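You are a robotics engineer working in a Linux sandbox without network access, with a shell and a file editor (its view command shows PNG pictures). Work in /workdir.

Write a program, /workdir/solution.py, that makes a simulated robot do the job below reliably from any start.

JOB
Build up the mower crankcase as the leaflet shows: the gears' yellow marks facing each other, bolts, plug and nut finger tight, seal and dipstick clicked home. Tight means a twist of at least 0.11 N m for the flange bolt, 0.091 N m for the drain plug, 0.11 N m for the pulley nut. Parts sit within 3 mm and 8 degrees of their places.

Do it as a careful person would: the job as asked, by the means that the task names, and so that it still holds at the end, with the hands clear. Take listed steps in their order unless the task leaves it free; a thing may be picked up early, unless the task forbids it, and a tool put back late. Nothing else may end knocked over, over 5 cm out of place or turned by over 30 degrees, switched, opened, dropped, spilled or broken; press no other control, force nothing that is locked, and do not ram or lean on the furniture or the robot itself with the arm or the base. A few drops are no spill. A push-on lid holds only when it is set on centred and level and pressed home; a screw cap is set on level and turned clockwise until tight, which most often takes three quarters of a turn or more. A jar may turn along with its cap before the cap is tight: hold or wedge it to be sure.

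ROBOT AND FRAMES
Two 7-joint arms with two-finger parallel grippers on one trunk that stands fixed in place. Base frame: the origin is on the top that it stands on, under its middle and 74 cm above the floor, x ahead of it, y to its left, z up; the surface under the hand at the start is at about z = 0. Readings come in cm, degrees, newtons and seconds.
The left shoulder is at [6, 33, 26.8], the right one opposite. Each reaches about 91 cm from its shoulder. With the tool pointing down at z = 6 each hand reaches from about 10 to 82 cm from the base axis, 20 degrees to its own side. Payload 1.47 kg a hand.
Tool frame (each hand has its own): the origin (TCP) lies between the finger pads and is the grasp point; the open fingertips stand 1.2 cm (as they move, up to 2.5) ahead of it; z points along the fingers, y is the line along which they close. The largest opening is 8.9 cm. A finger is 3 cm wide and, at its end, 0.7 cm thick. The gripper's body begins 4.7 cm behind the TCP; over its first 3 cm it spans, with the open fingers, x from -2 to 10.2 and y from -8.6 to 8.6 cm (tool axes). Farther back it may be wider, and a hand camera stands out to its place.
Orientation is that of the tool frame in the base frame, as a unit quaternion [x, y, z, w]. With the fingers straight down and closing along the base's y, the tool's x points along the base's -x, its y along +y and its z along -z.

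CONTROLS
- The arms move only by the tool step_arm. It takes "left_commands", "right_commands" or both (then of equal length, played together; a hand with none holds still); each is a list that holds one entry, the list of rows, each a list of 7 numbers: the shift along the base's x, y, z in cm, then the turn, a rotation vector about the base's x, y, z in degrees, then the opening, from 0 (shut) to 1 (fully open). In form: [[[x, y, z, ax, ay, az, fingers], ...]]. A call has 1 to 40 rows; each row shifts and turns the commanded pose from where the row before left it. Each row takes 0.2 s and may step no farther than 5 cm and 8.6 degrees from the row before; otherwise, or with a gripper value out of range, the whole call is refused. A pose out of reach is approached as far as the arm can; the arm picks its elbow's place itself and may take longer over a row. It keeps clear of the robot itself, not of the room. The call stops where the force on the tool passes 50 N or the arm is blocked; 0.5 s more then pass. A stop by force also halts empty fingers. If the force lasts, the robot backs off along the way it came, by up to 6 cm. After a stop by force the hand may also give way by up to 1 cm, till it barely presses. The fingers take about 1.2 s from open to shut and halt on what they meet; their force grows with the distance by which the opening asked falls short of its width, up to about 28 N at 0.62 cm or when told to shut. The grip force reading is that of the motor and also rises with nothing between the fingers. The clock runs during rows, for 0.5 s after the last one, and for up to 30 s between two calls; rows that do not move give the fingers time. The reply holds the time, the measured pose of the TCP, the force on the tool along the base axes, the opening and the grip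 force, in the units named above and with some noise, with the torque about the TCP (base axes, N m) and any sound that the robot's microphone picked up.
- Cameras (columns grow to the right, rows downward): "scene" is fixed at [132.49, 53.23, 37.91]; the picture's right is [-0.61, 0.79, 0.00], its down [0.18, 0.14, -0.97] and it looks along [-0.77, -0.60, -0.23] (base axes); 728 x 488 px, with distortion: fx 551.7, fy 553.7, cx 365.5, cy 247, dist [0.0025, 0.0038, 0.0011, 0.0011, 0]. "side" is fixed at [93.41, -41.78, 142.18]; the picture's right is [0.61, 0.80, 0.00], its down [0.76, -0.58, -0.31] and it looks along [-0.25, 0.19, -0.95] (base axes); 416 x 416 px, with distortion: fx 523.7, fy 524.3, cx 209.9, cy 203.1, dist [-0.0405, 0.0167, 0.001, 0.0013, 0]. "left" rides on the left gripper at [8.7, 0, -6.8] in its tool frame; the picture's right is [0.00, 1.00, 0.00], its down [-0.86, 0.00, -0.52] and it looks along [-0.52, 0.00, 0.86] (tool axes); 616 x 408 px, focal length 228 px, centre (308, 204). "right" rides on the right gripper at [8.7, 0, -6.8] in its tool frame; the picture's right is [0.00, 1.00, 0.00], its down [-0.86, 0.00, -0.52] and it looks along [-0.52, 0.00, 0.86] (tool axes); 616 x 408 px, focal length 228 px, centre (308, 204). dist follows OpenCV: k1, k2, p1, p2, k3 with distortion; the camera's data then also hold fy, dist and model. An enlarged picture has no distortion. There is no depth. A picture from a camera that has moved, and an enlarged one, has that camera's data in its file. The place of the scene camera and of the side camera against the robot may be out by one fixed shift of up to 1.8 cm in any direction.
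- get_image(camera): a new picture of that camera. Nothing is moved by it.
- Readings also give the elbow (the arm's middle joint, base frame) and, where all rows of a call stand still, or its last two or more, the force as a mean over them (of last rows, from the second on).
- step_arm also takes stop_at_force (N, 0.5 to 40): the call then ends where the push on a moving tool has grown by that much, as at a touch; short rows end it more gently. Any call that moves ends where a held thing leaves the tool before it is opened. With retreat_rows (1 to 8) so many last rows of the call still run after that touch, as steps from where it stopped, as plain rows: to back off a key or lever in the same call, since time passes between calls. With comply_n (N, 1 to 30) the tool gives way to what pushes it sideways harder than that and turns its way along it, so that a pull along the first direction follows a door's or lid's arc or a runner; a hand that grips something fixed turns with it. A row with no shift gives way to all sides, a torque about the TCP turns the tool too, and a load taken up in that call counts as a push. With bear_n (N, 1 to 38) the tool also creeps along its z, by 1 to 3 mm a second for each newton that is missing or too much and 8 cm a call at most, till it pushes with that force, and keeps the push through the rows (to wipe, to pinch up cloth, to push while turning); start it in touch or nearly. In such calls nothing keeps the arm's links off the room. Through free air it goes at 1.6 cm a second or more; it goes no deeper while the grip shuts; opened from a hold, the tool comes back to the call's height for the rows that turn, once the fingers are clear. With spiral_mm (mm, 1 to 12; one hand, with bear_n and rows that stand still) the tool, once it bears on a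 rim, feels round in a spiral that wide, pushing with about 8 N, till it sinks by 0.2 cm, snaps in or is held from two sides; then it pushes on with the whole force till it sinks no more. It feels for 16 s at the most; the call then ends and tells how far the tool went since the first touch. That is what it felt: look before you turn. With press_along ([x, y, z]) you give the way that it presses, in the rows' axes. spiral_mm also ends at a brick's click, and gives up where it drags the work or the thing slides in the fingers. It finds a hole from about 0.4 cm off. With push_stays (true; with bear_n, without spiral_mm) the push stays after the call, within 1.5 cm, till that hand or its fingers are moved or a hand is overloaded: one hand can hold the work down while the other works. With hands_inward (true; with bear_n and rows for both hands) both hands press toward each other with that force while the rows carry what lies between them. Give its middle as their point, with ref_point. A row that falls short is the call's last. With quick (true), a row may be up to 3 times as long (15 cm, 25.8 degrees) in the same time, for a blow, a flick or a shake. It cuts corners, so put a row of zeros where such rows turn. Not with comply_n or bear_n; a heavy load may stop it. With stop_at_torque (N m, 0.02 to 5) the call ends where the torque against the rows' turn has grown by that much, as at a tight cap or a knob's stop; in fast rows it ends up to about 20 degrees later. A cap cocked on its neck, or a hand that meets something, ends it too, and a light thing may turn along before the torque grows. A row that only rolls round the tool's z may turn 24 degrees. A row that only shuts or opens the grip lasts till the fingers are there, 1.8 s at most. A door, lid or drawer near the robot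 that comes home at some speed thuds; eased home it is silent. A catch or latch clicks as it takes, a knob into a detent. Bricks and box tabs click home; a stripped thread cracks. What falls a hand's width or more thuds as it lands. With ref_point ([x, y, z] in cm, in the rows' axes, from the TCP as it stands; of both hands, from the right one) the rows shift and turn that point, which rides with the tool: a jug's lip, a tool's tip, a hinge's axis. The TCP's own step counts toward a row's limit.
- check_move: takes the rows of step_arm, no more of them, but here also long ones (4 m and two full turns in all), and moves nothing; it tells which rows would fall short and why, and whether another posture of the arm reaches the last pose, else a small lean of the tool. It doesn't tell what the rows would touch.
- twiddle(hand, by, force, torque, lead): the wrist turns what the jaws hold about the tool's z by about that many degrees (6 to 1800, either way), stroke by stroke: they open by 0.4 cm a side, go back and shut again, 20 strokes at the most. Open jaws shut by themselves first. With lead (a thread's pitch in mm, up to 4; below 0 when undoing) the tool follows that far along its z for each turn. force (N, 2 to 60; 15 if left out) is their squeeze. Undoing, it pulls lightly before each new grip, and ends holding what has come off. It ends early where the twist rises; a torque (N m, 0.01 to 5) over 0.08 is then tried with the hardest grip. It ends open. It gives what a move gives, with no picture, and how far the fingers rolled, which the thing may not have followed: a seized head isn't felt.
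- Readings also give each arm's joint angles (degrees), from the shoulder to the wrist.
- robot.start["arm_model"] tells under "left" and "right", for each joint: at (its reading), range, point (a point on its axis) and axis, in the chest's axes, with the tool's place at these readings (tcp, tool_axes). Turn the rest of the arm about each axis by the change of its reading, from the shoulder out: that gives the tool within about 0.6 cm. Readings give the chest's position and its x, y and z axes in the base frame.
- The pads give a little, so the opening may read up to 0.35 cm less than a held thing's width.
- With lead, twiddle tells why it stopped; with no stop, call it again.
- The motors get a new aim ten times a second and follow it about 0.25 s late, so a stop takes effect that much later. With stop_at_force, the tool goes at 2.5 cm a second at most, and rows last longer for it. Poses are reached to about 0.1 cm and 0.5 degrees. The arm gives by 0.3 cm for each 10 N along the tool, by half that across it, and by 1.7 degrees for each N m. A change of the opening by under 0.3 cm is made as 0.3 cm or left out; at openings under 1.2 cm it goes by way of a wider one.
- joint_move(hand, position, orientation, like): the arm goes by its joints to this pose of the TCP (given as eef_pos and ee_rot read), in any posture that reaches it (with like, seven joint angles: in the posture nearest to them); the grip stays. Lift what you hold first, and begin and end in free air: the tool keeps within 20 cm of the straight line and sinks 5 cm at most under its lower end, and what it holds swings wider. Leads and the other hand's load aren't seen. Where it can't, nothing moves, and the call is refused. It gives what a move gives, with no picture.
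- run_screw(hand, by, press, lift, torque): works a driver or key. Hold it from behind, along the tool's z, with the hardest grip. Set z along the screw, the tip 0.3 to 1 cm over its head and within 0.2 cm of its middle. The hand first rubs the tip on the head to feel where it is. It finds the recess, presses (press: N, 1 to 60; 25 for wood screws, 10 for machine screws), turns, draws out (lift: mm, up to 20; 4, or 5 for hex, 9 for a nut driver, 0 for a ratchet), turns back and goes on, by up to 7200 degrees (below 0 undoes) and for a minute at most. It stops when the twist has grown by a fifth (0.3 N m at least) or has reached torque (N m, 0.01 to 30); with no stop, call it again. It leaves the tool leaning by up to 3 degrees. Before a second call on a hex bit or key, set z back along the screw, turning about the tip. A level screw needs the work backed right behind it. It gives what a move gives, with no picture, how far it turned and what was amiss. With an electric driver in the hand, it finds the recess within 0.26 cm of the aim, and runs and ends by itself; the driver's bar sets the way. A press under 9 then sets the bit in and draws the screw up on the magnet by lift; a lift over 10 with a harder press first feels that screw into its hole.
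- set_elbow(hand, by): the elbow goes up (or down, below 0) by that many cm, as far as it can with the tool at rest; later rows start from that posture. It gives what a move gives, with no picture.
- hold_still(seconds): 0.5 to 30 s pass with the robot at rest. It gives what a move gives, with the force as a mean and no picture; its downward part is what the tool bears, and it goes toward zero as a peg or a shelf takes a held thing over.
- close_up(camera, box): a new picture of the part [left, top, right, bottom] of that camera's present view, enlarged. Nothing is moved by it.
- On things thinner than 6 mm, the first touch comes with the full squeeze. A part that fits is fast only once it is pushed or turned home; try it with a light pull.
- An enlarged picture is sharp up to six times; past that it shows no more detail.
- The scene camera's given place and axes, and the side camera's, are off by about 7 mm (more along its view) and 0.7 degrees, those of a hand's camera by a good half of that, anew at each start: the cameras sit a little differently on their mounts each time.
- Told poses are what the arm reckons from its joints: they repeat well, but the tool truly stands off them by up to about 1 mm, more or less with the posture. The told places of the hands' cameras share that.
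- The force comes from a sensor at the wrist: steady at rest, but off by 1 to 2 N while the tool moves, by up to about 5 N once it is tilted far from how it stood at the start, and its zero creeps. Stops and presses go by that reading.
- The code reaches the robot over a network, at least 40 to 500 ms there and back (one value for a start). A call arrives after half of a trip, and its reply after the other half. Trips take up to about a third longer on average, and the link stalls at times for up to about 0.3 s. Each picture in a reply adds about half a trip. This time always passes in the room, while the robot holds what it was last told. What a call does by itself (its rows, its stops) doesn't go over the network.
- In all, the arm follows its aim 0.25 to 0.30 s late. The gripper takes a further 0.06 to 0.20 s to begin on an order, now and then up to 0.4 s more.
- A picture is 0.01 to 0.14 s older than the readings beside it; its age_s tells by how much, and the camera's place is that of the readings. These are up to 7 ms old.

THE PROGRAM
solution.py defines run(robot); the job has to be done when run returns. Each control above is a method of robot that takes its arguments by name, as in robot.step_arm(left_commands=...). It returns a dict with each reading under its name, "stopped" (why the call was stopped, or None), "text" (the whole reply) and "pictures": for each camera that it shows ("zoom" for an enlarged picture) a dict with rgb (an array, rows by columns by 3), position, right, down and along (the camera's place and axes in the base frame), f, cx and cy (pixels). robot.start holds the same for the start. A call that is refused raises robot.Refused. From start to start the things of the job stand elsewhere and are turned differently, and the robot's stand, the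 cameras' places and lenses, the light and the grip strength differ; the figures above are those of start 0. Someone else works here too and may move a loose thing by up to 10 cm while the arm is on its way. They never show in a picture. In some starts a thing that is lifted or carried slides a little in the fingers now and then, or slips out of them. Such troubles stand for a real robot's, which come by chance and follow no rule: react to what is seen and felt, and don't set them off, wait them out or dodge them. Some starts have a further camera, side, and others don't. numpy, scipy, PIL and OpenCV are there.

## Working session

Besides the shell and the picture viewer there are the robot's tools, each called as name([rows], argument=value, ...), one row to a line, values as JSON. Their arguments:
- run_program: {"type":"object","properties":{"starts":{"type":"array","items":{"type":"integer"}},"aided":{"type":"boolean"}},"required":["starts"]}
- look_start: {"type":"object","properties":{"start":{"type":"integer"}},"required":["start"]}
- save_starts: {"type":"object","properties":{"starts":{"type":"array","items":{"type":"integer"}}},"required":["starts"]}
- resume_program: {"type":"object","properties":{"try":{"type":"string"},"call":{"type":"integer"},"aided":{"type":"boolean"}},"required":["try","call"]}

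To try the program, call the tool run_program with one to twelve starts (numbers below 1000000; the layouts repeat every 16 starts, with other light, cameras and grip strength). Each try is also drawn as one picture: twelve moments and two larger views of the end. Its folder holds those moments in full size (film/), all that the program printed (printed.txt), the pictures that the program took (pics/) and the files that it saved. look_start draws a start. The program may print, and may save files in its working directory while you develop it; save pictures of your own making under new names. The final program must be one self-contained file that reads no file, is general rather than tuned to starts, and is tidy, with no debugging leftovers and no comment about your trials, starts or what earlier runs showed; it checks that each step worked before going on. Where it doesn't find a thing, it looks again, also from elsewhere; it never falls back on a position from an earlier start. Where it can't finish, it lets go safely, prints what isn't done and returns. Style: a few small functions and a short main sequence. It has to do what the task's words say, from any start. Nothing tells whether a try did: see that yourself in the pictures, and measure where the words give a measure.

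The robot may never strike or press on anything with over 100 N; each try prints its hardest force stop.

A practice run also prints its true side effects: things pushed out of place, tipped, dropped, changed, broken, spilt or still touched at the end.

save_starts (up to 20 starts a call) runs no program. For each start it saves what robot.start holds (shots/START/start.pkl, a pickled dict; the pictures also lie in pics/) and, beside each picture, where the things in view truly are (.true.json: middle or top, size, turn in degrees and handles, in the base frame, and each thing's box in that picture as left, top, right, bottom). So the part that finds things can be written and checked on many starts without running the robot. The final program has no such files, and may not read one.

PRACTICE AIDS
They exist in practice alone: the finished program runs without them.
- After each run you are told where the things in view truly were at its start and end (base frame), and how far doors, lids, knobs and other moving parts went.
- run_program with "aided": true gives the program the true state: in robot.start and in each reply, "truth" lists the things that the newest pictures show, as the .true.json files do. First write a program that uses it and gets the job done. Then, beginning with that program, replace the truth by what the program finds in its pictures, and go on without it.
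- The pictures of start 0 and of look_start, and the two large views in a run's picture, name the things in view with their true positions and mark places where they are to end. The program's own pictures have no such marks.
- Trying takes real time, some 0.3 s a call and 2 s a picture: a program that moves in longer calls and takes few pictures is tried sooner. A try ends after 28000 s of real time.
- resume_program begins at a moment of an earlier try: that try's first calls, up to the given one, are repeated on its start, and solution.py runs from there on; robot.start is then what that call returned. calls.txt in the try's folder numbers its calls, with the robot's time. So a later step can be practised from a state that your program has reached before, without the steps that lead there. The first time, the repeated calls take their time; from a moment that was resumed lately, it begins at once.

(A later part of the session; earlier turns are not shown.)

run_program(starts=[0,1,2,3,4,5,6,7,8,9,10,11], aided=true)

```text
start 0: the program ran to its end; ended at 70 s after 40 calls; force stops 0; side effects: none; picture: runs/004_start0/film.png
truly, at the start (base frame, cm): crank gear middle [64.8, -40.5, 1.9], turned -107.0 degrees; camshaft middle [55.0, -35.6, 4.0], turned 12.0 degrees; governor gear middle [61.9, -23.5, 1.7], turned 67.0 degrees; governor spool middle [46.5, -50.9, 1.9], turned 157.0 degrees; thrust washer middle [54.5, -26.5, 2.0], turned 90.0 degrees; crank bearing middle [63.8, -49.0, 1.6], turned 28.0 degrees; dowel pin middle [60.6, -17.8, 2.2], turned -38.0 degrees; dowel pin middle [66.4, -29.0, 1.2], turned -76.0 degrees; case gasket middle [41.5, -37.5, 2.1], turned 90.0 degrees; sump cover middle [42.9, 28.9, 2.6],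 turned -85.0 degrees; drive pulley middle [42.5, 10.8, 2.0], turned -102.0 degrees; pulley washer middle [54.5, 23.0, 2.1], turned 90.0 degrees; flange bolt middle [66.0, -7.2, 1.3], turned 35.0 degrees; flange bolt middle [63.5, -0.2, 1.7], turned 92.0 degrees; flange bolt middle [50.4, 4.9, 1.7], turned 30.0 degrees; flange bolt middle [58.5, 8.6, 1.7], turned -57.0 degrees
truly, at the end (base frame, cm): crank gear middle [64.8, -40.5, 1.9], turned -107.0 degrees; camshaft middle [55.0, -35.6, 4.0], turned 12.0 degrees; governor gear middle [61.9, -23.5, 1.7], turned 67.0 degrees; governor spool middle [46.5, -50.9, 1.9], turned 157.0 degrees; thrust washer middle [54.5, -26.5, 2.0], turned 90.0 degrees; crank bearing middle [63.8, -49.0, 1.6], turned 28.0 degrees; dowel pin middle [60.6, -17.8, 2.2], turned -38.0 degrees; dowel pin middle [66.4, -29.0, 1.2], turned -76.0 degrees; case gasket middle [41.5, -37.5, 2.1], turned 90.0 degrees; sump cover middle [42.9, 28.9, 2.6], turned -85.0 degrees; drive pulley middle [42.5, 10.8, 2.0], turned -102.0 degrees; pulley washer middle [54.5, 23.0, 2.1], turned 90.0 degrees; flange bolt middle [66.0, -7.2, 1.3], turned 35.0 degrees; flange bolt middle [63.5, -0.2, 1.7], turned 92.0 degrees; flange bolt middle [50.4, 4.9, 1.7], turned 30.0 degrees; flange bolt middle [58.5, 8.6, 1.7], turned -57.0 degrees
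left 61 10 [ 5.499e+01 -1.000e-02  3.201e+01] [15.02, 26.0, 54.31] [38.8, 12.4, -1.9, 90.2, -9.2, 65.7, 40.0]
left 41 12 [34.99  1.98 31.93] [2.53, 35.69, 56.2] [44.9, -18.6, 6.8, 123.8, -10.3, 65.3, 54.7]
left 41 34 [34.98 23.96 31.98] [-7.78, 45.51, 50.01] [38.7, -48.6, -11.9, 143.9, -17.1, 71.5, 33.4]
left 60 34 [54.04 24.01 32.03] [6.81, 35.3, 56.5] [39.8, -10.8, -25.6, 116.6, -10.0, 58.9, 18.0]
right 61 10 [ 54.94 -20.    32.02] [28.2, -50.81, 35.61] [132.5, -78.6, -54.8, 106.6, -81.7, 112.4, 62.2]
right 41 12 [ 35.04 -21.99  32.  ] [22.79, -56.59, 33.7] [119.4, -84.7, -36.4, 135.7, -60.0, 118.8, 82.3]
right 41 34 [ 34.94 -43.96  32.01] [13.39, -61.62, 23.18] [100.4, -106.2, -24.4, 133.5, -65.9, 138.1, 51.4]
right 60 34 [ 54.02 -44.05  31.96] [21.6, -58.31, 27.2] [115.2, -97.2, -39.8, 108.8, -92.3, 128.2, 36.1]

start 1: the program ran to its end; ended at 56 s after 40 calls; force stops 0; side effects: none; picture: runs/004_start1/film.png
truly, at the start (base frame, cm): crank gear middle [63.2, -25.5, 1.9], turned 104.0 degrees; camshaft middle [59.0, -15.0, 4.2], turned 90.0 degrees; governor gear middle [63.2, -6.7, 1.7], turned -109.0 degrees; governor spool middle [46.0, -29.5, 1.9], turned 19.0 degrees; thrust washer middle [54.5, -6.5, 2.0], turned 90.0 degrees; crank bearing middle [55.0, -30.8, 1.6], turned -136.0 degrees; dowel pin middle [67.8, 4.1, 0.5], turned 95.0 degrees; dowel pin middle [62.3, 6.0, 2.2], turned 90.0 degrees; case gasket middle [41.5, -17.5, 2.1], turned 90.0 degrees; sump cover middle [41.5, 37.4, 2.6], turned 90.0 degrees; drive pulley middle [51.8, 53.2, 1.6], turned 85.0 degrees; pulley washer middle [54.5, 43.0, 2.1], turned 90.0 degrees; flange bolt middle [65.8, 15.8, 1.3], turned -5.0 degrees; flange bolt middle [34.6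, 21.1, 1.7], turned -111.0 degrees; flange bolt middle [38.1, 24.7, 1.7], turned 171.0 degrees; flange bolt middle [65.8, 22.1, 1.2], turned -23.0 degrees
truly, at the end (base frame, cm): crank gear middle [63.2, -25.5, 1.9], turned 104.0 degrees; camshaft middle [59.0, -15.0, 4.2], turned 90.0 degrees; governor gear middle [63.2, -6.7, 1.7], turned -109.0 degrees; governor spool middle [46.0, -29.5, 1.9], turned 19.0 degrees; thrust washer middle [54.5, -6.5, 2.0], turned 90.0 degrees; crank bearing middle [55.0, -30.8, 1.6], turned -136.0 degrees; dowel pin middle [67.8, 4.1, 0.5], turned 95.0 degrees; dowel pin middle [62.3, 6.0, 2.2], turned 90.0 degrees; case gasket middle [41.5, -17.5, 2.1], turned 90.0 degrees; sump cover middle [41.5, 37.4, 2.6], turned 90.0 degrees; drive pulley middle [51.8, 53.2, 1.6], turned 85.0 degrees; pulley washer middle [54.5, 43.0, 2.1], turned 90.0 degrees; flange bolt middle [65.8, 15.8, 1.3], turned -5.0 degrees; flange bolt middle [34.6, 21.1, 1.7], turned -111.0 degrees; flange bolt middle [38.1, 24.7, 1.7], turned 171.0 degrees; flange bolt middle [65.8, 22.1, 1.2], turned -23.0 degrees
left 61 10 [54.98 20.01 32.02] [8.81, 34.29, 56.39] [53.0, -7.2, -34.5, 112.5, -10.0, 59.7, 22.4]
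left 41 12 [35.04 21.98 32.01] [-4.72, 48.0, 50.19] [49.8, -47.8, -16.5, 142.4, -22.5, 73.0, 42.0]
left 41 34 [34.91 43.98 32.02] [-11.5, 50.9, 42.99] [38.5, -65.1, -37.0, 140.5, -37.5, 83.5, 15.6]
left 60 34 [54.03 43.97 32.1 ] [5.39, 48.39, 52.29] [69.5, -33.7, -67.4, 113.9, -34.1, 66.9, 11.6]
right 61 10 [49.06  4.22 26.11] [35.21, -30.99, 32.41] [175.2, -84.4, -58.6, 82.7, -87.6, 120.7, -175.5]
right 41 12 [48.89  4.19 26.23] [35.21, -30.99, 32.41] [175.1, -84.3, -58.5, 82.9, -87.4, 120.7, -175.3]
right 41 34 [48.73  4.06 26.18] [35.2, -31.01, 31.99] [175.3, -85.4, -57.4, 83.6, -88.3, 121.7, -175.5]
right 60 34 [48.65  3.87 26.19] [35.3, -31.2, 31.98] [174.9, -85.4, -57.5, 84.4, -88.4, 121.8, -175.2]

start 2: the program ran to its end; ended at 82 s after 40 calls; force stops 0; side effects: none; picture: runs/004_start2/film.png
truly, at the start (base frame, cm): crank gear middle [64.2, -35.7, 1.9], turned -140.0 degrees; camshaft middle [62.1, -20.6, 4.0], turned 17.0 degrees; governor gear middle [62.0, -11.5, 1.7], turned 90.0 degrees; governor spool middle [52.7, -18.0, 1.9], turned -27.0 degrees; thrust washer middle [54.5, -11.5, 2.0], turned 90.0 degrees; crank bearing middle [55.0, -30.8, 1.6], turned -170.0 degrees; dowel pin middle [63.3, -0.9, 2.0], turned -36.0 degrees; dowel pin middle [66.7, 8.9, 0.5], turned -90.0 degrees; case gasket middle [41.5, -22.5, 2.1], turned 90.0 degrees; sump cover middle [41.5, 32.3, 2.6], turned 90.0 degrees; drive pulley middle [55.1, 26.1, 2.0], turned 43.0 degrees; pulley washer middle [54.5, 38.0, 2.1], turned 90.0 degrees; flange bolt middle [63.9, 4.3, 1.7], turned 18.0 degrees; flange bolt middle [40.7, 18.4, 1.7], turned 45.0 degrees; flange bolt middle [64.3, 12.2, 1.7], turned 43.0 degrees; flange bolt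 middle [66.8, 17.6, 0.7], turned -4.0 degrees
truly, at the end (base frame, cm): crank gear middle [64.2, -35.7, 1.9], turned -140.0 degrees; camshaft middle [62.1, -20.6, 4.0], turned 17.0 degrees; governor gear middle [62.0, -11.5, 1.7], turned 90.0 degrees; governor spool middle [52.7, -18.0, 1.9], turned -27.0 degrees; thrust washer middle [54.5, -11.5, 2.0], turned 90.0 degrees; crank bearing middle [55.0, -30.8, 1.6], turned -170.0 degrees; dowel pin middle [63.3, -0.9, 2.0], turned -36.0 degrees; dowel pin middle [66.7, 8.9, 0.5], turned -90.0 degrees; case gasket middle [41.5, -22.5, 2.1], turned 90.0 degrees; sump cover middle [41.5, 32.3, 2.6], turned 90.0 degrees; drive pulley middle [55.1, 26.1, 2.0], turned 43.0 degrees; pulley washer middle [54.5, 38.0, 2.1], turned 90.0 degrees; flange bolt middle [63.9, 4.3, 1.7], turned 18.0 degrees; flange bolt middle [40.7, 18.4, 1.7], turned 45.0 degrees; flange bolt middle [64.3, 12.2, 1.7], turned 43.0 degrees; flange bolt middle [66.8, 17.6, 0.7], turned -4.0 degrees
left 61 10 [55.02 15.01 31.94] [10.09, 32.81, 56.3] [69.2, -4.1, -45.5, 109.3, -9.8, 59.9, 27.2]
left 41 12 [35.03 17.02 32.05] [0.82, 48.9, 51.4] [65.2, -43.6, -21.6, 138.6, -27.0, 74.1, 53.3]
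left 41 34 [34.91 38.96 31.99] [-8.19, 54.89, 41.09] [50.5, -69.4, -34.9, 142.2, -40.5, 88.0, 28.8]
left 60 34 [54.04 38.99 32.02] [7.3, 51.2, 50.3] [78.9, -41.0, -65.8, 114.7, -42.8, 72.3, 24.2]
right 61 10 [55.05 -5.04 32.04] [33.5, -38.99, 36.58] [158.5, -75.8, -59.3, 91.7, -88.8, 115.4, 71.1]
right 41 12 [35.06 -7.03 31.95] [32.31, -43.3, 36.11] [151.0, -78.6, -46.4, 122.6, -70.1, 121.2, 99.0]
right 41 34 [ 34.92 -28.98  31.99] [24.91, -56.0, 26.41] [125.0, -99.9, -26.6, 136.2, -62.9, 137.1, 81.6]
right 60 34 [ 54.08 -28.96  32.04] [28.81, -52.11, 27.8] [133.4, -95.9, -40.0, 110.9, -93.4, 131.4, 54.9]

start 3: the program ran to its end; ended at 72 s after 40 calls; force stops 0; side effects: none; picture: runs/004_start3/film.png
truly, at the start (base frame, cm): crank gear middle [64.3, -28.3, 1.9], turned -18.0 degrees; camshaft middle [59.0, -20.0, 4.2], turned 90.0 degrees; governor gear middle [63.5, -10.6, 1.7], turned -121.0 degrees; governor spool middle [60.7, -35.7, 1.9], turned -154.0 degrees; thrust washer middle [54.5, -11.5, 2.0], turned 90.0 degrees; crank bearing middle [54.0, -28.5, 1.6], turned 90.0 degrees; dowel pin middle [66.2, -5.5, 1.2], turned 22.0 degrees; dowel pin middle [66.8, 15.1, 0.5], turned 77.0 degrees; case gasket middle [41.5, -22.5, 2.1], turned 90.0 degrees; sump cover middle [41.5, 32.3, 2.6], turned 90.0 degrees; drive pulley middle [60.0, 45.1, 2.0], turned 168.0 degrees; pulley washer middle [54.5, 38.0, 2.1], turned 90.0 degrees; flange bolt middle [34.9, 14.8, 1.7], turned 123.0 degrees; flange bolt middle [61.1, 10.3, 1.7], turned -25.0 degrees; flange bolt middle [57.3, 20.1, 1.7], turned 10.0 degrees; flange bolt middle [62.3, 23.5, 3.1], turned 90.0 degrees
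truly, at the end (base frame, cm): crank gear middle [64.3, -28.3, 1.9], turned -18.0 degrees; camshaft middle [59.0, -20.0, 4.2], turned 90.0 degrees; governor gear middle [63.5, -10.6, 1.7], turned -121.0 degrees; governor spool middle [60.7, -35.7, 1.9], turned -154.0 degrees; thrust washer middle [54.5, -11.5, 2.0], turned 90.0 degrees; crank bearing middle [54.0, -28.5, 1.6], turned 90.0 degrees; dowel pin middle [66.2, -5.5, 1.2], turned 22.0 degrees; dowel pin middle [66.8, 15.1, 0.5], turned 77.0 degrees; case gasket middle [41.5, -22.5, 2.1], turned 90.0 degrees; sump cover middle [41.5, 32.3, 2.6], turned 90.0 degrees; drive pulley middle [60.0, 45.1, 2.0], turned 168.0 degrees; pulley washer middle [54.5, 38.0, 2.1], turned 90.0 degrees; flange bolt middle [34.9, 14.8, 1.7], turned 123.0 degrees; flange bolt middle [61.1, 10.3, 1.7], turned -25.0 degrees; flange bolt middle [57.3, 20.1, 1.7], turned 10.0 degrees; flange bolt middle [62.3, 23.5, 3.1], turned 90.0 degrees
left 61 10 [55.   15.04 32.02] [9.8, 32.0, 56.3] [43.8, -2.9, -20.9, 109.0, -7.9, 60.2, 26.0]
left 41 12 [35.   17.01 32.04] [-3.3, 44.99, 52.41] [48.7, -40.7, -10.4, 139.6, -17.6, 69.8, 44.8]
left 41 34 [35.01 38.99 31.99] [-11.3, 49.4, 44.71] [37.0, -61.7, -30.7, 143.5, -31.6, 79.7, 19.4]
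left 60 34 [54.01 39.   32.03] [5.4, 43.29, 54.72] [60.9, -23.8, -58.9, 116.9, -23.4, 61.9, 10.1]
right 61 10 [54.95 -4.94 32.06] [33.5, -38.91, 36.41] [158.7, -76.2, -59.0, 92.1, -89.3, 115.7, 71.3]
right 41 12 [34.93 -7.07 31.9 ] [32.49, -43.0, 35.79] [151.6, -79.4, -46.0, 122.7, -70.4, 122.0, 99.9]
right 41 34 [ 35.09 -28.92  32.07] [25.4, -55.51, 26.23] [126.3, -100.2, -26.4, 135.5, -63.2, 138.1, 81.5]
right 60 34 [ 53.91 -29.09  32.  ] [28.79, -52.09, 27.4] [133.7, -96.8, -39.3, 111.5, -93.9, 132.1, 55.4]

start 4: the program ran to its end; ended at 72 s after 40 calls; force stops 0; side effects: none; picture: runs/004_start4/film.png
truly, at the start (base frame, cm): crank gear middle [62.0, -29.5, 1.9], turned 90.0 degrees; camshaft middle [62.2, -20.9, 4.0], turned -21.0 degrees; governor gear middle [62.0, -11.5, 1.7], turned 90.0 degrees; governor spool middle [51.9, -20.6, 1.9], turned 135.0 degrees; thrust washer middle [54.5, -11.5, 2.0], turned 90.0 degrees; crank bearing middle [54.0, -28.5, 1.6], turned 90.0 degrees; dowel pin middle [66.7, -6.6, 0.5], turned -90.0 degrees; dowel pin middle [62.3, 1.0, 2.2], turned 90.0 degrees; case gasket middle [41.5, -22.5, 2.1], turned 90.0 degrees; sump cover middle [38.3, 37.3, 2.6], turned 97.0 degrees; drive pulley middle [55.3, 30.0, 2.0], turned 90.0 degrees; pulley washer middle [54.5, 38.0, 2.1], turned 90.0 degrees; flange bolt middle [65.8, 7.4, 1.3], turned -21.0 degrees; flange bolt middle [63.5, 3.7, 1.7], turned -104.0 degrees; flange bolt middle [37.1, 20.3, 1.7], turned -108.0 degrees; flange bolt middle [62.3, 23.5, 3.1], turned 90.0 degrees
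truly, at the end (base frame, cm): crank gear middle [62.0, -29.5, 1.9], turned 90.0 degrees; camshaft middle [62.2, -20.9, 4.0], turned -21.0 degrees; governor gear middle [62.0, -11.5, 1.7], turned 90.0 degrees; governor spool middle [51.9, -20.6, 1.9], turned 135.0 degrees; thrust washer middle [54.5, -11.5, 2.0], turned 90.0 degrees; crank bearing middle [54.0, -28.5, 1.6], turned 90.0 degrees; dowel pin middle [66.7, -6.6, 0.5], turned -90.0 degrees; dowel pin middle [62.3, 1.0, 2.2], turned 90.0 degrees; case gasket middle [41.5, -22.5, 2.1], turned 90.0 degrees; sump cover middle [38.3, 37.3, 2.6], turned 97.0 degrees; drive pulley middle [55.3, 30.0, 2.0], turned 90.0 degrees; pulley washer middle [54.5, 38.0, 2.1], turned 90.0 degrees; flange bolt middle [65.8, 7.4, 1.3], turned -21.0 degrees; flange bolt middle [63.5, 3.7, 1.7], turned -104.0 degrees; flange bolt middle [37.1, 20.3, 1.7], turned -108.0 degrees; flange bolt middle [62.3, 23.5, 3.1], turned 90.0 degrees
left 61 10 [54.97 15.02 32.04] [10.1, 32.91, 56.3] [72.1, -4.2, -48.1, 109.0, -10.5, 60.4, 27.7]
left 41 12 [34.99 16.97 31.96] [1.18, 49.29, 51.3] [66.7, -44.0, -22.5, 138.7, -28.0, 74.4, 54.8]
left 41 34 [35.03 38.99 32.03] [-7.81, 55.39, 40.82] [51.7, -70.2, -35.3, 142.0, -41.3, 88.5, 29.5]
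left 60 34 [54.01 38.98 31.95] [7.5, 51.92, 49.81] [79.9, -42.8, -65.6, 114.8, -44.6, 73.4, 24.8]
right 61 10 [54.95 -5.04 32.01] [33.62, -38.91, 36.19] [158.7, -76.7, -58.5, 92.2, -89.7, 116.1, 71.6]
right 41 12 [34.99 -7.05 32.03] [32.5, -42.99, 35.8] [151.7, -79.3, -46.0, 122.4, -70.4, 122.0, 99.6]
right 41 34 [ 35.04 -28.96  31.92] [25.3, -55.58, 26.19] [125.9, -100.4, -26.5, 135.9, -63.2, 137.9, 81.7]
right 60 34 [ 53.93 -29.    32.05] [28.91, -52.0, 27.62] [133.8, -96.4, -39.5, 111.0, -93.6, 132.0, 55.2]

start 5: the program ran to its end; ended at 66 s after 40 calls; force stops 0; side effects: none; picture: runs/004_start5/film.png
truly, at the start (base frame, cm): crank gear middle [62.5, -40.1, 1.9], turned 140.0 degrees; camshaft middle [64.6, -27.6, 4.0], turned 153.0 degrees; governor gear middle [54.5, -21.6, 1.7], turned 86.0 degrees; governor spool middle [42.1, -40.3, 1.9], turned -147.0 degrees; thrust washer middle [54.5, -16.5, 2.0], turned 90.0 degrees; crank bearing middle [55.9, -33.1, 1.6], turned 13.0 degrees; dowel pin middle [66.3, 5.0, 1.2], turned 130.0 degrees; dowel pin middle [59.6, -10.3, 2.2], turned -68.0 degrees; case gasket middle [41.5, -27.5, 2.1], turned 90.0 degrees; sump cover middle [41.5, 27.4, 2.6], turned 90.0 degrees; drive pulley middle [54.0, 25.7, 2.0], turned -159.0 degrees; pulley washer middle [54.5, 33.0, 2.1], turned 90.0 degrees; flange bolt middle [61.5, 0.0, 1.7], turned 105.0 degrees; flange bolt middle [59.9, 7.7, 1.7], turned 69.0 degrees; flange bolt middle [44.2, 14.2, 1.7], turned 170.0 degrees; flange bolt middle [64.1, 19.1, 1.7], turned 79.0 degrees
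truly, at the end (base frame, cm): crank gear middle [62.5, -40.1, 1.9], turned 140.0 degrees; camshaft middle [64.6, -27.6, 4.0], turned 153.0 degrees; governor gear middle [54.5, -21.6, 1.7], turned 86.0 degrees; governor spool middle [42.1, -40.3, 1.9], turned -147.0 degrees; thrust washer middle [54.5, -16.5, 2.0], turned 90.0 degrees; crank bearing middle [55.9, -33.1, 1.6], turned 13.0 degrees; dowel pin middle [66.3, 5.0, 1.2], turned 130.0 degrees; dowel pin middle [59.6, -10.3, 2.2], turned -68.0 degrees; case gasket middle [41.5, -27.5, 2.1], turned 90.0 degrees; sump cover middle [41.5, 27.4, 2.6], turned 90.0 degrees; drive pulley middle [54.0, 25.7, 2.0], turned -159.0 degrees; pulley washer middle [54.5, 33.0, 2.1], turned 90.0 degrees; flange bolt middle [61.5, 0.0, 1.7], turned 105.0 degrees; flange bolt middle [59.9, 7.7, 1.7], turned 69.0 degrees; flange bolt middle [44.2, 14.2, 1.7], turned 170.0 degrees; flange bolt middle [64.1, 19.1, 1.7], turned 79.0 degrees
left 61 10 [55.02  9.98 31.97] [11.21, 29.98, 55.9] [46.6, 1.6, -19.0, 104.2, -7.6, 61.3, 30.7]
left 41 12 [35.03 12.07 32.04] [-0.2, 43.61, 53.91] [55.2, -34.2, -10.4, 135.4, -17.7, 68.4, 50.8]
left 41 34 [34.9  33.92 31.98] [-9.41, 50.39, 45.38] [42.6, -60.3, -26.6, 144.6, -30.1, 79.5, 28.0]
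left 60 34 [54.07 34.07 32.  ] [6.09, 42.29, 55.09] [62.8, -22.1, -55.3, 117.7, -22.7, 61.6, 15.7]
right 61 10 [ 55.04 -10.01  31.94] [32.82, -42.81, 35.4] [151.0, -78.8, -56.0, 97.8, -88.3, 117.0, 69.6]
right 41 12 [ 35.   -12.05  31.99] [30.89, -47.49, 34.4] [142.8, -82.6, -41.9, 127.9, -67.3, 122.6, 96.0]
right 41 34 [ 34.99 -33.99  31.99] [22.4, -57.7, 24.69] [119.5, -103.3, -23.7, 135.9, -63.1, 140.5, 74.0]
right 60 34 [ 53.95 -33.99  31.96] [27.18, -53.9, 26.49] [129.2, -98.7, -37.4, 111.5, -94.7, 133.4, 49.5]

start 6: the program ran to its end; ended at 55 s after 40 calls; force stops 0; side effects: none; picture: runs/004_start6/film.png
truly, at the start (base frame, cm): crank gear middle [62.0, -24.5, 1.9], turned 90.0 degrees; camshaft middle [59.0, -15.0, 4.2], turned 90.0 degrees; governor gear middle [64.4, -4.2, 1.7], turned 8.0 degrees; governor spool middle [51.1, -14.2, 1.9], turned 149.0 degrees; thrust washer middle [54.5, -6.5, 2.0], turned 90.0 degrees; crank bearing middle [54.0, -23.5, 1.6], turned 90.0 degrees; dowel pin middle [66.3, -24.2, 1.2], turned -5.0 degrees; dowel pin middle [66.5, -9.3, 1.2], turned -100.0 degrees; case gasket middle [41.5, -17.5, 2.1], turned 90.0 degrees; sump cover middle [36.7, 46.5, 2.5], turned -79.0 degrees; drive pulley middle [59.0, 31.8, 2.0], turned 30.0 degrees; pulley washer middle [54.5, 43.0, 2.1], turned 90.0 degrees; flange bolt middle [49.1, 26.6, 1.7], turned -63.0 degrees; flange bolt middle [60.3, 19.4, 1.7], turned -137.0 degrees; flange bolt middle [64.4, 15.1, 1.7], turned -107.0 degrees; flange bolt middle [67.4, 25.7, 0.9], turned -3.0 degrees
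truly, at the end (base frame, cm): crank gear middle [62.0, -24.5, 1.9], turned 90.0 degrees; camshaft middle [59.0, -15.0, 4.2], turned 90.0 degrees; governor gear middle [64.4, -4.2, 1.7], turned 8.0 degrees; governor spool middle [51.1, -14.2, 1.9], turned 149.0 degrees; thrust washer middle [54.5, -6.5, 2.0], turned 90.0 degrees; crank bearing middle [54.0, -23.5, 1.6], turned 90.0 degrees; dowel pin middle [66.3, -24.2, 1.2], turned -5.0 degrees; dowel pin middle [66.5, -9.3, 1.2], turned -100.0 degrees; case gasket middle [41.5, -17.5, 2.1], turned 90.0 degrees; sump cover middle [36.7, 46.5, 2.5], turned -79.0 degrees; drive pulley middle [59.0, 31.8, 2.0], turned 30.0 degrees; pulley washer middle [54.5, 43.0, 2.1], turned 90.0 degrees; flange bolt middle [49.1, 26.6, 1.7], turned -63.0 degrees; flange bolt middle [60.3, 19.4, 1.7], turned -137.0 degrees; flange bolt middle [64.4, 15.1, 1.7], turned -107.0 degrees; flange bolt middle [67.4, 25.7, 0.9], turned -3.0 degrees
left 61 10 [54.89 19.95 31.98] [8.69, 34.19, 56.39] [52.3, -7.2, -33.6, 112.6, -10.3, 59.8, 22.7]
left 41 12 [35.02 22.05 32.  ] [-4.9, 47.91, 50.2] [49.2, -47.8, -16.3, 142.4, -22.0, 72.9, 41.5]
left 41 34 [35.02 44.03 32.  ] [-11.62, 50.59, 43.1] [37.7, -64.7, -37.0, 140.7, -37.0, 82.7, 14.8]
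left 60 34 [54.03 43.99 32.02] [5.3, 47.8, 52.6] [68.2, -32.5, -67.0, 114.4, -33.0, 65.9, 11.1]
right 61 10 [49.19  3.19 26.49] [35.28, -31.09, 31.9] [175.2, -85.7, -56.2, 83.0, -89.0, 123.4, -175.2]
right 41 12 [49.06  3.18 26.58] [35.2, -31.13, 31.99] [175.2, -85.5, -56.4, 83.3, -89.0, 123.5, -175.5]
right 41 34 [48.89  3.03 26.6 ] [35.3, -31.29, 31.9] [174.8, -85.6, -56.2, 83.9, -88.8, 123.6, -175.3]
right 60 34 [48.82  2.86 26.58] [35.29, -31.21, 31.5] [175.1, -86.7, -55.0, 84.4, -89.9, 124.7, -175.5]

start 7: the program ran to its end; ended at 68 s after 40 calls; force stops 0; side effects: none; picture: runs/004_start7/film.png
truly, at the start (base frame, cm): crank gear middle [63.1, -29.7, 1.9], turned -166.0 degrees; camshaft middle [59.0, -15.0, 4.2], turned 90.0 degrees; governor gear middle [61.1, -4.5, 1.7], turned 15.0 degrees; governor spool middle [52.5, -13.8, 1.9], turned -15.0 degrees; thrust washer middle [54.5, -6.5, 2.0], turned 90.0 degrees; crank bearing middle [63.3, -23.0, 1.6], turned -21.0 degrees; dowel pin middle [66.1, 28.5, 1.2], turned -82.0 degrees; dowel pin middle [65.2, 0.2, 2.2], turned -138.0 degrees; case gasket middle [41.5, -17.5, 2.1], turned 90.0 degrees; sump cover middle [35.6, 42.3, 2.6], turned 6.0 degrees; drive pulley middle [55.3, 35.0, 2.0], turned 90.0 degrees; pulley washer middle [54.5, 43.0, 2.1], turned 90.0 degrees; flange bolt middle [62.9, 15.7, 1.7], turned -45.0 degrees; flange bolt middle [63.8, 6.6, 2.1], turned -2.0 degrees; flange bolt middle [51.7, 26.2, 1.7], turned 131.0 degrees; flange bolt middle [62.3, 28.5, 3.1], turned 90.0 degrees
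truly, at the end (base frame, cm): crank gear middle [63.1, -29.7, 1.9], turned -166.0 degrees; camshaft middle [59.0, -15.0, 4.2], turned 90.0 degrees; governor gear middle [61.1, -4.5, 1.7], turned 15.0 degrees; governor spool middle [52.5, -13.8, 1.9], turned -15.0 degrees; thrust washer middle [54.5, -6.5, 2.0], turned 90.0 degrees; crank bearing middle [63.3, -23.0, 1.6], turned -21.0 degrees; dowel pin middle [66.1, 28.5, 1.2], turned -82.0 degrees; dowel pin middle [65.2, 0.2, 2.2], turned -138.0 degrees; case gasket middle [41.5, -17.5, 2.1], turned 90.0 degrees; sump cover middle [35.6, 42.3, 2.6], turned 6.0 degrees; drive pulley middle [55.3, 35.0, 2.0], turned 90.0 degrees; pulley washer middle [54.5, 43.0, 2.1], turned 90.0 degrees; flange bolt middle [62.9, 15.7, 1.7], turned -45.0 degrees; flange bolt middle [63.8, 6.6, 2.1], turned -2.0 degrees; flange bolt middle [51.7, 26.2, 1.7], turned 131.0 degrees; flange bolt middle [62.3, 28.5, 3.1], turned 90.0 degrees
left 61 10 [54.97 20.03 32.  ] [8.31, 33.5, 56.5] [37.2, -6.6, -19.8, 113.0, -7.4, 58.8, 19.9]
left 41 12 [34.99 22.05 31.95] [-7.4, 44.3, 50.9] [37.7, -46.1, -8.7, 143.0, -14.8, 70.3, 34.5]
left 41 34 [34.98 44.   32.05] [-12.91, 45.81, 46.0] [27.0, -58.3, -32.8, 141.6, -29.3, 77.1, 7.6]
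left 60 34 [54.02 43.98 32.05] [5.39, 41.11, 55.39] [52.0, -18.7, -58.6, 115.3, -16.1, 60.4, -0.9]
right 61 10 [48.87  3.1  26.6 ] [35.29, -31.1, 31.89] [175.1, -85.7, -56.1, 83.7, -88.9, 123.8, -175.2]
right 41 12 [48.7   3.12 26.58] [35.28, -31.19, 31.91] [175.0, -85.8, -56.1, 84.0, -88.8, 123.8, -175.4]
right 41 34 [48.53  2.96 26.62] [35.3, -31.1, 31.5] [175.3, -86.7, -54.9, 84.5, -89.6, 124.8, -175.1]
right 60 34 [48.46  2.91 26.62] [35.31, -31.1, 31.6] [175.2, -86.5, -55.2, 84.9, -89.7, 124.9, -175.4]

start 8: the program ran to its end; ended at 76 s after 40 calls; force stops 0; side effects: none; picture: runs/004_start8/film.png
truly, at the start (base frame, cm): crank gear middle [62.6, -38.7, 1.9], turned 30.0 degrees; camshaft middle [59.0, -25.0, 4.2], turned 90.0 degrees; governor gear middle [62.0, -16.5, 1.7], turned 90.0 degrees; governor spool middle [52.4, -28.4, 1.9], turned -11.0 degrees; thrust washer middle [54.5, -16.5, 2.0], turned 90.0 degrees; crank bearing middle [54.0, -33.5, 1.6], turned 90.0 degrees; dowel pin middle [64.8, -8.9, 2.2], turned -167.0 degrees; dowel pin middle [66.8, -4.3, 0.5], turned -89.0 degrees; case gasket middle [41.5, -27.5, 2.1], turned 90.0 degrees; sump cover middle [33.8, 32.9, 2.6], turned 165.0 degrees; drive pulley middle [54.7, 22.3, 2.0], turned -80.0 degrees; pulley washer middle [54.5, 33.0, 2.1], turned 90.0 degrees; flange bolt middle [59.9, -3.1, 1.7], turned 118.0 degrees; flange bolt middle [64.2, 14.9, 1.7], turned -24.0 degrees; flange bolt middle [45.9, 13.2, 1.7], turned -112.0 degrees; flange bolt middle [62.3, 18.5, 3.1], turned 90.0 degrees
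truly, at the end (base frame, cm): crank gear middle [62.6, -38.7, 1.9], turned 30.0 degrees; camshaft middle [59.0, -25.0, 4.2], turned 90.0 degrees; governor gear middle [62.0, -16.5, 1.7], turned 90.0 degrees; governor spool middle [52.4, -28.4, 1.9], turned -11.0 degrees; thrust washer middle [54.5, -16.5, 2.0], turned 90.0 degrees; crank bearing middle [54.0, -33.5, 1.6], turned 90.0 degrees; dowel pin middle [64.8, -8.9, 2.2], turned -167.0 degrees; dowel pin middle [66.8, -4.3, 0.5], turned -89.0 degrees; case gasket middle [41.5, -27.5, 2.1], turned 90.0 degrees; sump cover middle [33.8, 32.9, 2.6], turned 165.0 degrees; drive pulley middle [54.7, 22.3, 2.0], turned -80.0 degrees; pulley washer middle [54.5, 33.0, 2.1], turned 90.0 degrees; flange bolt middle [59.9, -3.1, 1.7], turned 118.0 degrees; flange bolt middle [64.2, 14.9, 1.7], turned -24.0 degrees; flange bolt middle [45.9, 13.2, 1.7], turned -112.0 degrees; flange bolt middle [62.3, 18.5, 3.1], turned 90.0 degrees
left 61 10 [54.99 10.   32.03] [11.08, 29.81, 55.99] [59.6, 1.7, -32.3, 104.2, -6.8, 61.3, 29.7]
left 41 12 [34.96 11.96 31.86] [2.02, 45.21, 53.73] [64.9, -35.1, -17.4, 135.0, -22.9, 70.2, 56.2]
left 41 34 [35.06 34.01 32.03] [-7.2, 53.61, 43.8] [51.1, -63.9, -30.7, 143.4, -35.3, 83.6, 33.0]
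left 60 34 [54.02 34.01 32.06] [7.1, 46.71, 53.18] [74.8, -31.0, -62.0, 117.0, -33.5, 66.0, 23.7]
right 61 10 [ 54.98 -10.01  32.02] [33.2, -42.3, 34.6] [152.5, -80.6, -54.3, 97.8, -90.3, 119.4, 69.5]
right 41 12 [ 34.97 -12.02  31.94] [31.6, -46.51, 33.8] [145.3, -83.9, -41.4, 127.4, -68.2, 125.4, 97.5]
right 41 34 [ 34.99 -33.94  32.01] [23.41, -56.99, 24.0] [122.1, -104.8, -22.2, 135.5, -63.4, 142.5, 75.4]
right 60 34 [ 53.99 -33.99  32.05] [27.69, -53.3, 25.91] [131.0, -100.0, -35.7, 111.3, -96.3, 135.5, 48.7]

start 9: the program ran to its end; ended at 68 s after 40 calls; force stops 0; side effects: none; picture: runs/004_start9/film.png
truly, at the start (base frame, cm): crank gear middle [62.0, -44.5, 1.9], turned 90.0 degrees; camshaft middle [59.0, -35.0, 4.2], turned 90.0 degrees; governor gear middle [61.4, -23.1, 1.7], turned 15.0 degrees; governor spool middle [60.9, -49.2, 1.9], turned 145.0 degrees; thrust washer middle [54.5, -26.5, 2.0], turned 90.0 degrees; crank bearing middle [54.1, -49.9, 1.6], turned 104.0 degrees; dowel pin middle [65.1, -37.7, 2.2], turned 34.0 degrees; dowel pin middle [66.4, -8.8, 1.2], turned -40.0 degrees; case gasket middle [41.5, -37.5, 2.1], turned 90.0 degrees; sump cover middle [41.5, 17.4, 2.5], turned 90.0 degrees; drive pulley middle [44.8, 32.6, 1.6], turned 116.0 degrees; pulley washer middle [54.5, 23.0, 2.1], turned 90.0 degrees; flange bolt middle [50.0, 5.4, 1.7], turned 52.0 degrees; flange bolt middle [62.0, -10.6, 1.7], turned 124.0 degrees; flange bolt middle [60.3, 1.8, 1.7], turned 35.0 degrees; flange bolt middle [67.6, -2.8, 0.7], turned 59.0 degrees
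truly, at the end (base frame, cm): crank gear middle [62.0, -44.5, 1.9], turned 90.0 degrees; camshaft middle [59.0, -35.0, 4.2], turned 90.0 degrees; governor gear middle [61.4, -23.1, 1.7], turned 15.0 degrees; governor spool middle [60.9, -49.2, 1.9], turned 145.0 degrees; thrust washer middle [54.5, -26.5, 2.0], turned 90.0 degrees; crank bearing middle [54.1, -49.9, 1.6], turned 104.0 degrees; dowel pin middle [65.1, -37.7, 2.2], turned 34.0 degrees; dowel pin middle [66.4, -8.8, 1.2], turned -40.0 degrees; case gasket middle [41.5, -37.5, 2.1], turned 90.0 degrees; sump cover middle [41.5, 17.4, 2.5], turned 90.0 degrees; drive pulley middle [44.8, 32.6, 1.6], turned 116.0 degrees; pulley washer middle [54.5, 23.0, 2.1], turned 90.0 degrees; flange bolt middle [50.0, 5.4, 1.7], turned 52.0 degrees; flange bolt middle [62.0, -10.6, 1.7], turned 124.0 degrees; flange bolt middle [60.3, 1.8, 1.7], turned 35.0 degrees; flange bolt middle [67.6, -2.8, 0.7], turned 59.0 degrees
left 61 10 [ 5.500e+01 -3.000e-02  3.205e+01] [13.73, 24.29, 54.18] [59.7, 13.4, -25.8, 90.6, -3.2, 65.0, 36.0]
left 41 12 [35.04  2.04 31.97] [5.92, 38.1, 56.1] [72.1, -19.1, -16.6, 123.1, -19.1, 67.8, 62.1]
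left 41 34 [34.97 24.02 32.02] [-2.41, 52.2, 47.9] [60.5, -53.8, -25.0, 142.3, -30.7, 78.6, 46.7]
left 60 34 [54.08 24.05 32.06] [8.51, 40.48, 55.49] [75.2, -18.8, -55.7, 116.0, -23.2, 61.8, 27.8]
right 61 10 [ 54.99 -20.09  31.96] [28.58, -50.5, 35.1] [133.7, -79.6, -54.2, 105.9, -82.5, 114.1, 62.3]
right 41 12 [ 35.04 -21.96  32.01] [23.39, -56.2, 33.21] [120.8, -85.7, -36.1, 135.5, -60.5, 120.1, 83.3]
right 41 34 [ 34.94 -43.97  32.  ] [14.12, -61.39, 22.99] [101.8, -106.6, -23.6, 133.3, -66.2, 139.4, 52.1]
right 60 34 [ 54.01 -43.99  31.96] [22.1, -58.1, 26.79] [116.3, -98.0, -38.8, 108.9, -93.5, 129.6, 36.2]

start 10: the program ran to its end; ended at 60 s after 40 calls; force stops 0; side effects: none; picture: runs/004_start10/film.png
truly, at the start (base frame, cm): crank gear middle [63.4, -26.3, 1.9], turned 77.0 degrees; camshaft middle [59.0, -15.0, 4.2], turned 90.0 degrees; governor gear middle [62.0, -6.5, 1.7], turned 90.0 degrees; governor spool middle [59.3, -21.3, 1.9], turned 168.0 degrees; thrust washer middle [54.5, -6.5, 2.0], turned 90.0 degrees; crank bearing middle [54.0, -23.5, 1.6], turned 90.0 degrees; dowel pin middle [64.2, 1.2, 2.2], turned 80.0 degrees; dowel pin middle [66.1, -6.1, 1.2], turned -167.0 degrees; case gasket middle [41.5, -17.5, 2.1], turned 90.0 degrees; sump cover middle [41.5, 37.4, 2.6], turned 90.0 degrees; drive pulley middle [64.7, 46.3, 2.0], turned -103.0 degrees; pulley washer middle [54.5, 43.0, 2.1], turned 90.0 degrees; flange bolt middle [47.7, 24.0, 1.7], turned 23.0 degrees; flange bolt middle [63.2, 7.9, 1.7], turned 113.0 degrees; flange bolt middle [58.9, 27.3, 1.7], turned 29.0 degrees; flange bolt middle [66.7, 26.3, 0.7], turned 12.0 degrees
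truly, at the end (base frame, cm): crank gear middle [63.4, -26.3, 1.9], turned 77.0 degrees; camshaft middle [59.0, -15.0, 4.2], turned 90.0 degrees; governor gear middle [62.0, -6.5, 1.7], turned 90.0 degrees; governor spool middle [59.3, -21.3, 1.9], turned 168.0 degrees; thrust washer middle [54.5, -6.5, 2.0], turned 90.0 degrees; crank bearing middle [54.0, -23.5, 1.6], turned 90.0 degrees; dowel pin middle [64.2, 1.2, 2.2], turned 80.0 degrees; dowel pin middle [66.1, -6.1, 1.2], turned -167.0 degrees; case gasket middle [41.5, -17.5, 2.1], turned 90.0 degrees; sump cover middle [41.5, 37.4, 2.6], turned 90.0 degrees; drive pulley middle [64.7, 46.3, 2.0], turned -103.0 degrees; pulley washer middle [54.5, 43.0, 2.1], turned 90.0 degrees; flange bolt middle [47.7, 24.0, 1.7], turned 23.0 degrees; flange bolt middle [63.2, 7.9, 1.7], turned 113.0 degrees; flange bolt middle [58.9, 27.3, 1.7], turned 29.0 degrees; flange bolt middle [66.7, 26.3, 0.7], turned 12.0 degrees
left 61 10 [55.02 20.04 31.98] [8.87, 34.8, 56.39] [59.9, -8.0, -41.0, 112.6, -11.3, 59.6, 23.1]
left 41 12 [35.04 22.   31.95] [-3.68, 49.01, 49.89] [53.6, -48.5, -19.0, 142.1, -24.6, 74.2, 43.8]
left 41 34 [34.85 44.07 32.05] [-10.99, 52.22, 42.01] [41.2, -67.2, -37.7, 140.3, -39.5, 85.4, 17.5]
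left 60 34 [54.11 43.97 32.03] [5.79, 49.9, 51.3] [72.7, -37.4, -68.1, 113.3, -38.1, 69.3, 14.5]
right 61 10 [48.97  3.25 26.53] [35.28, -31.11, 31.8] [175.2, -86.0, -56.0, 83.6, -89.2, 123.6, -175.2]
right 41 12 [48.8   3.19 26.52] [35.29, -31.2, 31.79] [174.9, -86.0, -56.0, 84.5, -89.3, 123.5, -175.3]
right 41 34 [48.67  3.12 26.51] [35.3, -31.29, 31.7] [174.7, -86.1, -56.0, 84.9, -89.1, 123.6, -175.1]
right 60 34 [48.52  2.97 26.51] [35.42, -31.2, 31.2] [175.2, -87.4, -54.5, 85.4, -90.4, 125.0, -175.3]

start 11: the program ran to its end; ended at 66 s after 40 calls; force stops 0; side effects: none; picture: runs/004_start11/film.png
truly, at the start (base frame, cm): crank gear middle [63.5, -37.7, 1.9], turned -174.0 degrees; camshaft middle [63.9, -25.8, 4.0], turned 120.0 degrees; governor gear middle [63.3, -13.4, 1.7], turned -100.0 degrees; governor spool middle [46.1, -13.9, 1.9], turned 128.0 degrees; thrust washer middle [54.5, -16.5, 2.0], turned 90.0 degrees; crank bearing middle [54.2, -39.0, 1.6], turned -114.0 degrees; dowel pin middle [62.3, -9.0, 2.2], turned 90.0 degrees; dowel pin middle [66.7, 0.3, 0.5], turned -88.0 degrees; case gasket middle [41.5, -27.5, 2.1], turned 90.0 degrees; sump cover middle [41.5, 27.3, 2.6], turned 90.0 degrees; drive pulley middle [54.3, 24.2, 2.0], turned -126.0 degrees; pulley washer middle [54.5, 33.0, 2.1], turned 90.0 degrees; flange bolt middle [58.7, 17.7, 1.7], turned 135.0 degrees; flange bolt middle [60.7, -2.3, 1.7], turned 163.0 degrees; flange bolt middle [43.5, 13.9, 1.7], turned -131.0 degrees; flange bolt middle [62.3, 18.5, 3.1], turned 90.0 degrees
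truly, at the end (base frame, cm): crank gear middle [63.5, -37.7, 1.9], turned -174.0 degrees; camshaft middle [63.9, -25.8, 4.0], turned 120.0 degrees; governor gear middle [63.3, -13.4, 1.7], turned -100.0 degrees; governor spool middle [46.1, -13.9, 1.9], turned 128.0 degrees; thrust washer middle [54.5, -16.5, 2.0], turned 90.0 degrees; crank bearing middle [54.2, -39.0, 1.6], turned -114.0 degrees; dowel pin middle [62.3, -9.0, 2.2], turned 90.0 degrees; dowel pin middle [66.7, 0.3, 0.5], turned -88.0 degrees; case gasket middle [41.5, -27.5, 2.1], turned 90.0 degrees; sump cover middle [41.5, 27.3, 2.6], turned 90.0 degrees; drive pulley middle [54.3, 24.2, 2.0], turned -126.0 degrees; pulley washer middle [54.5, 33.0, 2.1], turned 90.0 degrees; flange bolt middle [58.7, 17.7, 1.7], turned 135.0 degrees; flange bolt middle [60.7, -2.3, 1.7], turned 163.0 degrees; flange bolt middle [43.5, 13.9, 1.7], turned -131.0 degrees; flange bolt middle [62.3, 18.5, 3.1], turned 90.0 degrees
left 61 10 [54.97  9.98 32.01] [11.11, 30.12, 56.0] [52.0, 1.3, -24.5, 104.6, -7.2, 60.8, 30.3]
left 41 12 [34.97 12.03 32.04] [0.6, 44.0, 53.89] [58.4, -34.1, -12.6, 134.9, -19.3, 69.4, 53.0]
left 41 34 [35.05 33.98 31.99] [-8.61, 51.49, 44.99] [45.7, -61.2, -28.2, 144.1, -32.2, 80.7, 30.1]
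left 60 34 [54.06 34.01 31.98] [6.41, 43.88, 54.5] [67.7, -25.1, -58.5, 117.5, -26.3, 62.9, 18.2]
right 61 10 [55.03 -9.99 31.97] [33.39, -42.1, 33.92] [153.2, -82.1, -53.2, 97.9, -91.7, 120.4, 69.3]
right 41 12 [ 34.99 -12.01  31.99] [31.97, -45.99, 33.12] [146.8, -85.5, -40.6, 127.3, -69.1, 127.0, 97.9]
right 41 34 [ 34.94 -34.03  32.03] [24.1, -56.41, 23.8] [124.0, -105.4, -21.1, 135.2, -63.5, 144.3, 76.2]
right 60 34 [ 54.01 -33.94  31.95] [28.2, -52.81, 25.49] [132.4, -100.9, -34.7, 111.6, -97.9, 137.0, 48.7]
```

```bash
cd /workdir; ls -la --time-style=full-iso runs/004_start*/log.pkl | awk '{print $7,$9}'; cat runs/004_start1/calls.txt | tr '\n' ';'; python3 -c "
import pickle, numpy as np
from scipy.spatial.transform import Rotation as Rot
np.set_printoptions(precision=2,suppress=True)
for s in (1,2):
  log=pickle.load(open(f'runs/004_start{s}/log.pkl','rb'))
  for i,p in enumerate(log): print(i,p['tag'],p['hand'],p['pos'],np.round(np.degrees(np.arctan2(-p['R'][1,0],-p['R'][0,0]))),p['R'][:,2],p['position']-p['pos']-p['R']@[8.66,0,-6.8],p['f'])
"
```

```text
06:27:59.619922545 runs/004_start0/log.pkl
06:27:17.831921018 runs/004_start1/log.pkl
06:27:36.539921702 runs/004_start10/log.pkl
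06:27:24.791566342 runs/004_start11/log.pkl
06:27:47.479922102 runs/004_start2/log.pkl
06:27:44.059921977 runs/004_start3/log.pkl
06:28:01.171922602 runs/004_start4/log.pkl
06:27:24.991921280 runs/004_start5/log.pkl
06:27:32.959921571 runs/004_start6/log.pkl
06:27:25.099921284 runs/004_start7/log.pkl
06:28:03.531922688 runs/004_start8/log.pkl
06:27:57.395922464 runs/004_start9/log.pkl
1 3.7 s step_arm;2 6.5 s step_arm;3 10.2 s step_arm;4 10.4 s close_up;5 14.2 s step_arm;6 14.4 s close_up;7 18.2 s step_arm;8 18.4 s close_up;9 22.2 s step_arm;10 22.4 s close_up;11 26.2 s step_arm;12 26.4 s close_up;13 28.4 s step_arm;14 28.6 s close_up;15 31.2 s step_arm;16 31.3 s close_up;17 33.9 s step_arm;18 34.1 s close_up;19 36.5 s step_arm;20 36.7 s close_up;21 38.9 s step_arm;22 41.9 s step_arm;23 42.0 s close_up;24 44.2 s step_arm;25 44.4 s close_up;26 45.5 s step_arm;27 45.7 s close_up;28 47.1 s step_arm;29 47.3 s close_up;30 49.5 s step_arm;31 49.7 s close_up;32 50.7 s step_arm;33 50.9 s close_up;34 51.9 s step_arm;35 52.1 s close_up;36 53.1 s step_arm;37 53.3 s close_up;38 54.3 s step_arm;39 54.5 s close_up;40 55.5 s step_arm;0 cal left [48.95  9.97 23.92] 0.0 [ 0. -0. -1.] [-0.08 -0.14  0.04] 584.2
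1 cal left [48.94  9.93 24.06] 90.0 [ 0.  0. -1.] [-0.07 -0.12  0.04] 469.0
2 cal left [49.08 10.08 24.04] -180.0 [-0.  0. -1.] [-0.08 -0.12  0.03] 586.6
3 cal left [49.02  9.95 24.09] -90.0 [ 0.  0. -1.] [-0.11 -0.11  0.  ] 464.3
4 cal left [49.   24.97 29.91] -180.0 [ 0.   -0.01 -1.  ] [-0.08 -0.12  0.02] 704.5
5 tile left [54.98 20.01 32.02] -180.0 [ 0.25 -0.   -0.97] [-0.05 -0.14  0.02] 677.8
6 tile left [35.04 21.98 32.01] -180.0 [ 0.26  0.01 -0.97] [-0.06 -0.12  0.04] 682.8
7 tile left [34.91 43.98 32.02] 180.0 [ 0.26  0.   -0.97] [-0.07 -0.08  0.04] 677.8
8 tile left [54.03 43.97 32.1 ] 180.0 [ 0.26 -0.   -0.97] [-0.07 -0.15  0.04] 682.8
9 cal right [48.79  8.37 24.45] 3.0 [ 0. -0. -1.] [-0.08  0.05 -0.03] 599.1
10 cal right [49.42  8.42 24.51] 34.0 [-0.    0.02 -1.  ] [-0.11  0.07 -0.01] 396.8
11 cal right [49.49  8.41 24.53] 45.0 [-0.    0.02 -1.  ] [-0.05  0.12 -0.06] 380.6
12 cal right [49.57  8.46 24.54] 29.0 [ 0.    0.02 -1.  ] [-0.05  0.04 -0.05] 407.3
13 cal right [49.13  4.22 26.14] 75.0 [-0.    0.02 -1.  ] [-0.12  0.14 -0.02] 527.6
14 tile right [49.06  4.22 26.11] 76.0 [-0.    0.02 -1.  ] [-0.09  0.11 -0.01] 414.6
15 tile right [48.89  4.19 26.23] 76.0 [-0.    0.02 -1.  ] [-0.06  0.1  -0.04] 491.3
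16 tile right [48.73  4.06 26.18] 76.0 [-0.    0.02 -1.  ] [-0.07  0.08 -0.04] 260.6
17 tile right [48.65  3.87 26.19] 76.0 [ 0.    0.02 -1.  ] [-0.11  0.12 -0.03] 509.8
0 cal left [49.05  5.01 23.91] 0.0 [ 0.  0. -1.] [0.1  0.15 0.06] 579.3
1 cal left [49.01  5.01 24.11] 90.0 [ 0.01  0.   -1.  ] [0.1  0.14 0.03] 466.6
2 cal left [49.06  5.02 23.96] -180.0 [ 0.  0. -1.] [0.11 0.13 0.03] 586.6
3 cal left [48.96  5.07 23.92] -90.0 [ 0. -0. -1.] [0.11 0.13 0.03] 464.3
4 cal left [48.9  19.92 30.08] -180.0 [ 0.  0. -1.] [0.12 0.13 0.06] 697.5
5 tile left [55.02 15.01 31.94] -180.0 [ 0.26 -0.01 -0.97] [0.09 0.15 0.07] 682.8
6 tile left [35.03 17.02 32.05] 180.0 [ 0.26  0.   -0.97] [0.1  0.12 0.06] 687.9
7 tile left [34.91 38.96 31.99] 180.0 [ 0.26 -0.   -0.97] [0.09 0.12 0.03] 677.8
8 tile left [54.04 38.99 32.02] -180.0 [ 0.26 -0.   -0.97] [0.11 0.17 0.02] 677.8
9 cal right [49.09  5.04 24.01] 0.0 [ 0. -0. -1.] [ 0.07 -0.12 -0.04] 581.7
10 cal right [48.84  5.06 23.92] 76.0 [ 0. -0. -1.] [ 0.1  -0.12 -0.02] 395.2
11 cal right [48.71  5.06 23.93] 77.0 [ 0.  0. -1.] [ 0.06 -0.1  -0.02] 396.8
12 cal right [48.97  5.07 23.89] -90.0 [ 0. -0. -1.] [ 0.07 -0.14 -0.01] 464.3
13 cal right [ 48.93 -10.05  30.  ] 180.0 [ 0.    0.01 -1.  ] [ 0.07 -0.12 -0.02] 701.0
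14 tile right [55.05 -5.04 32.04] -180.0 [ 0.26 -0.   -0.97] [ 0.06 -0.12 -0.06] 682.8
15 tile right [35.06 -7.03 31.95] -180.0 [ 0.26 -0.   -0.97] [ 0.07 -0.12 -0.03] 682.8
16 tile right [ 34.92 -28.98  31.99] 180.0 [ 0.26 -0.   -0.97] [ 0.05 -0.11 -0.03] 677.8
17 tile right [ 54.08 -28.96  32.04] -180.0 [ 0.26 -0.   -0.97] [ 0.06 -0.13 -0.03] 682.8
```

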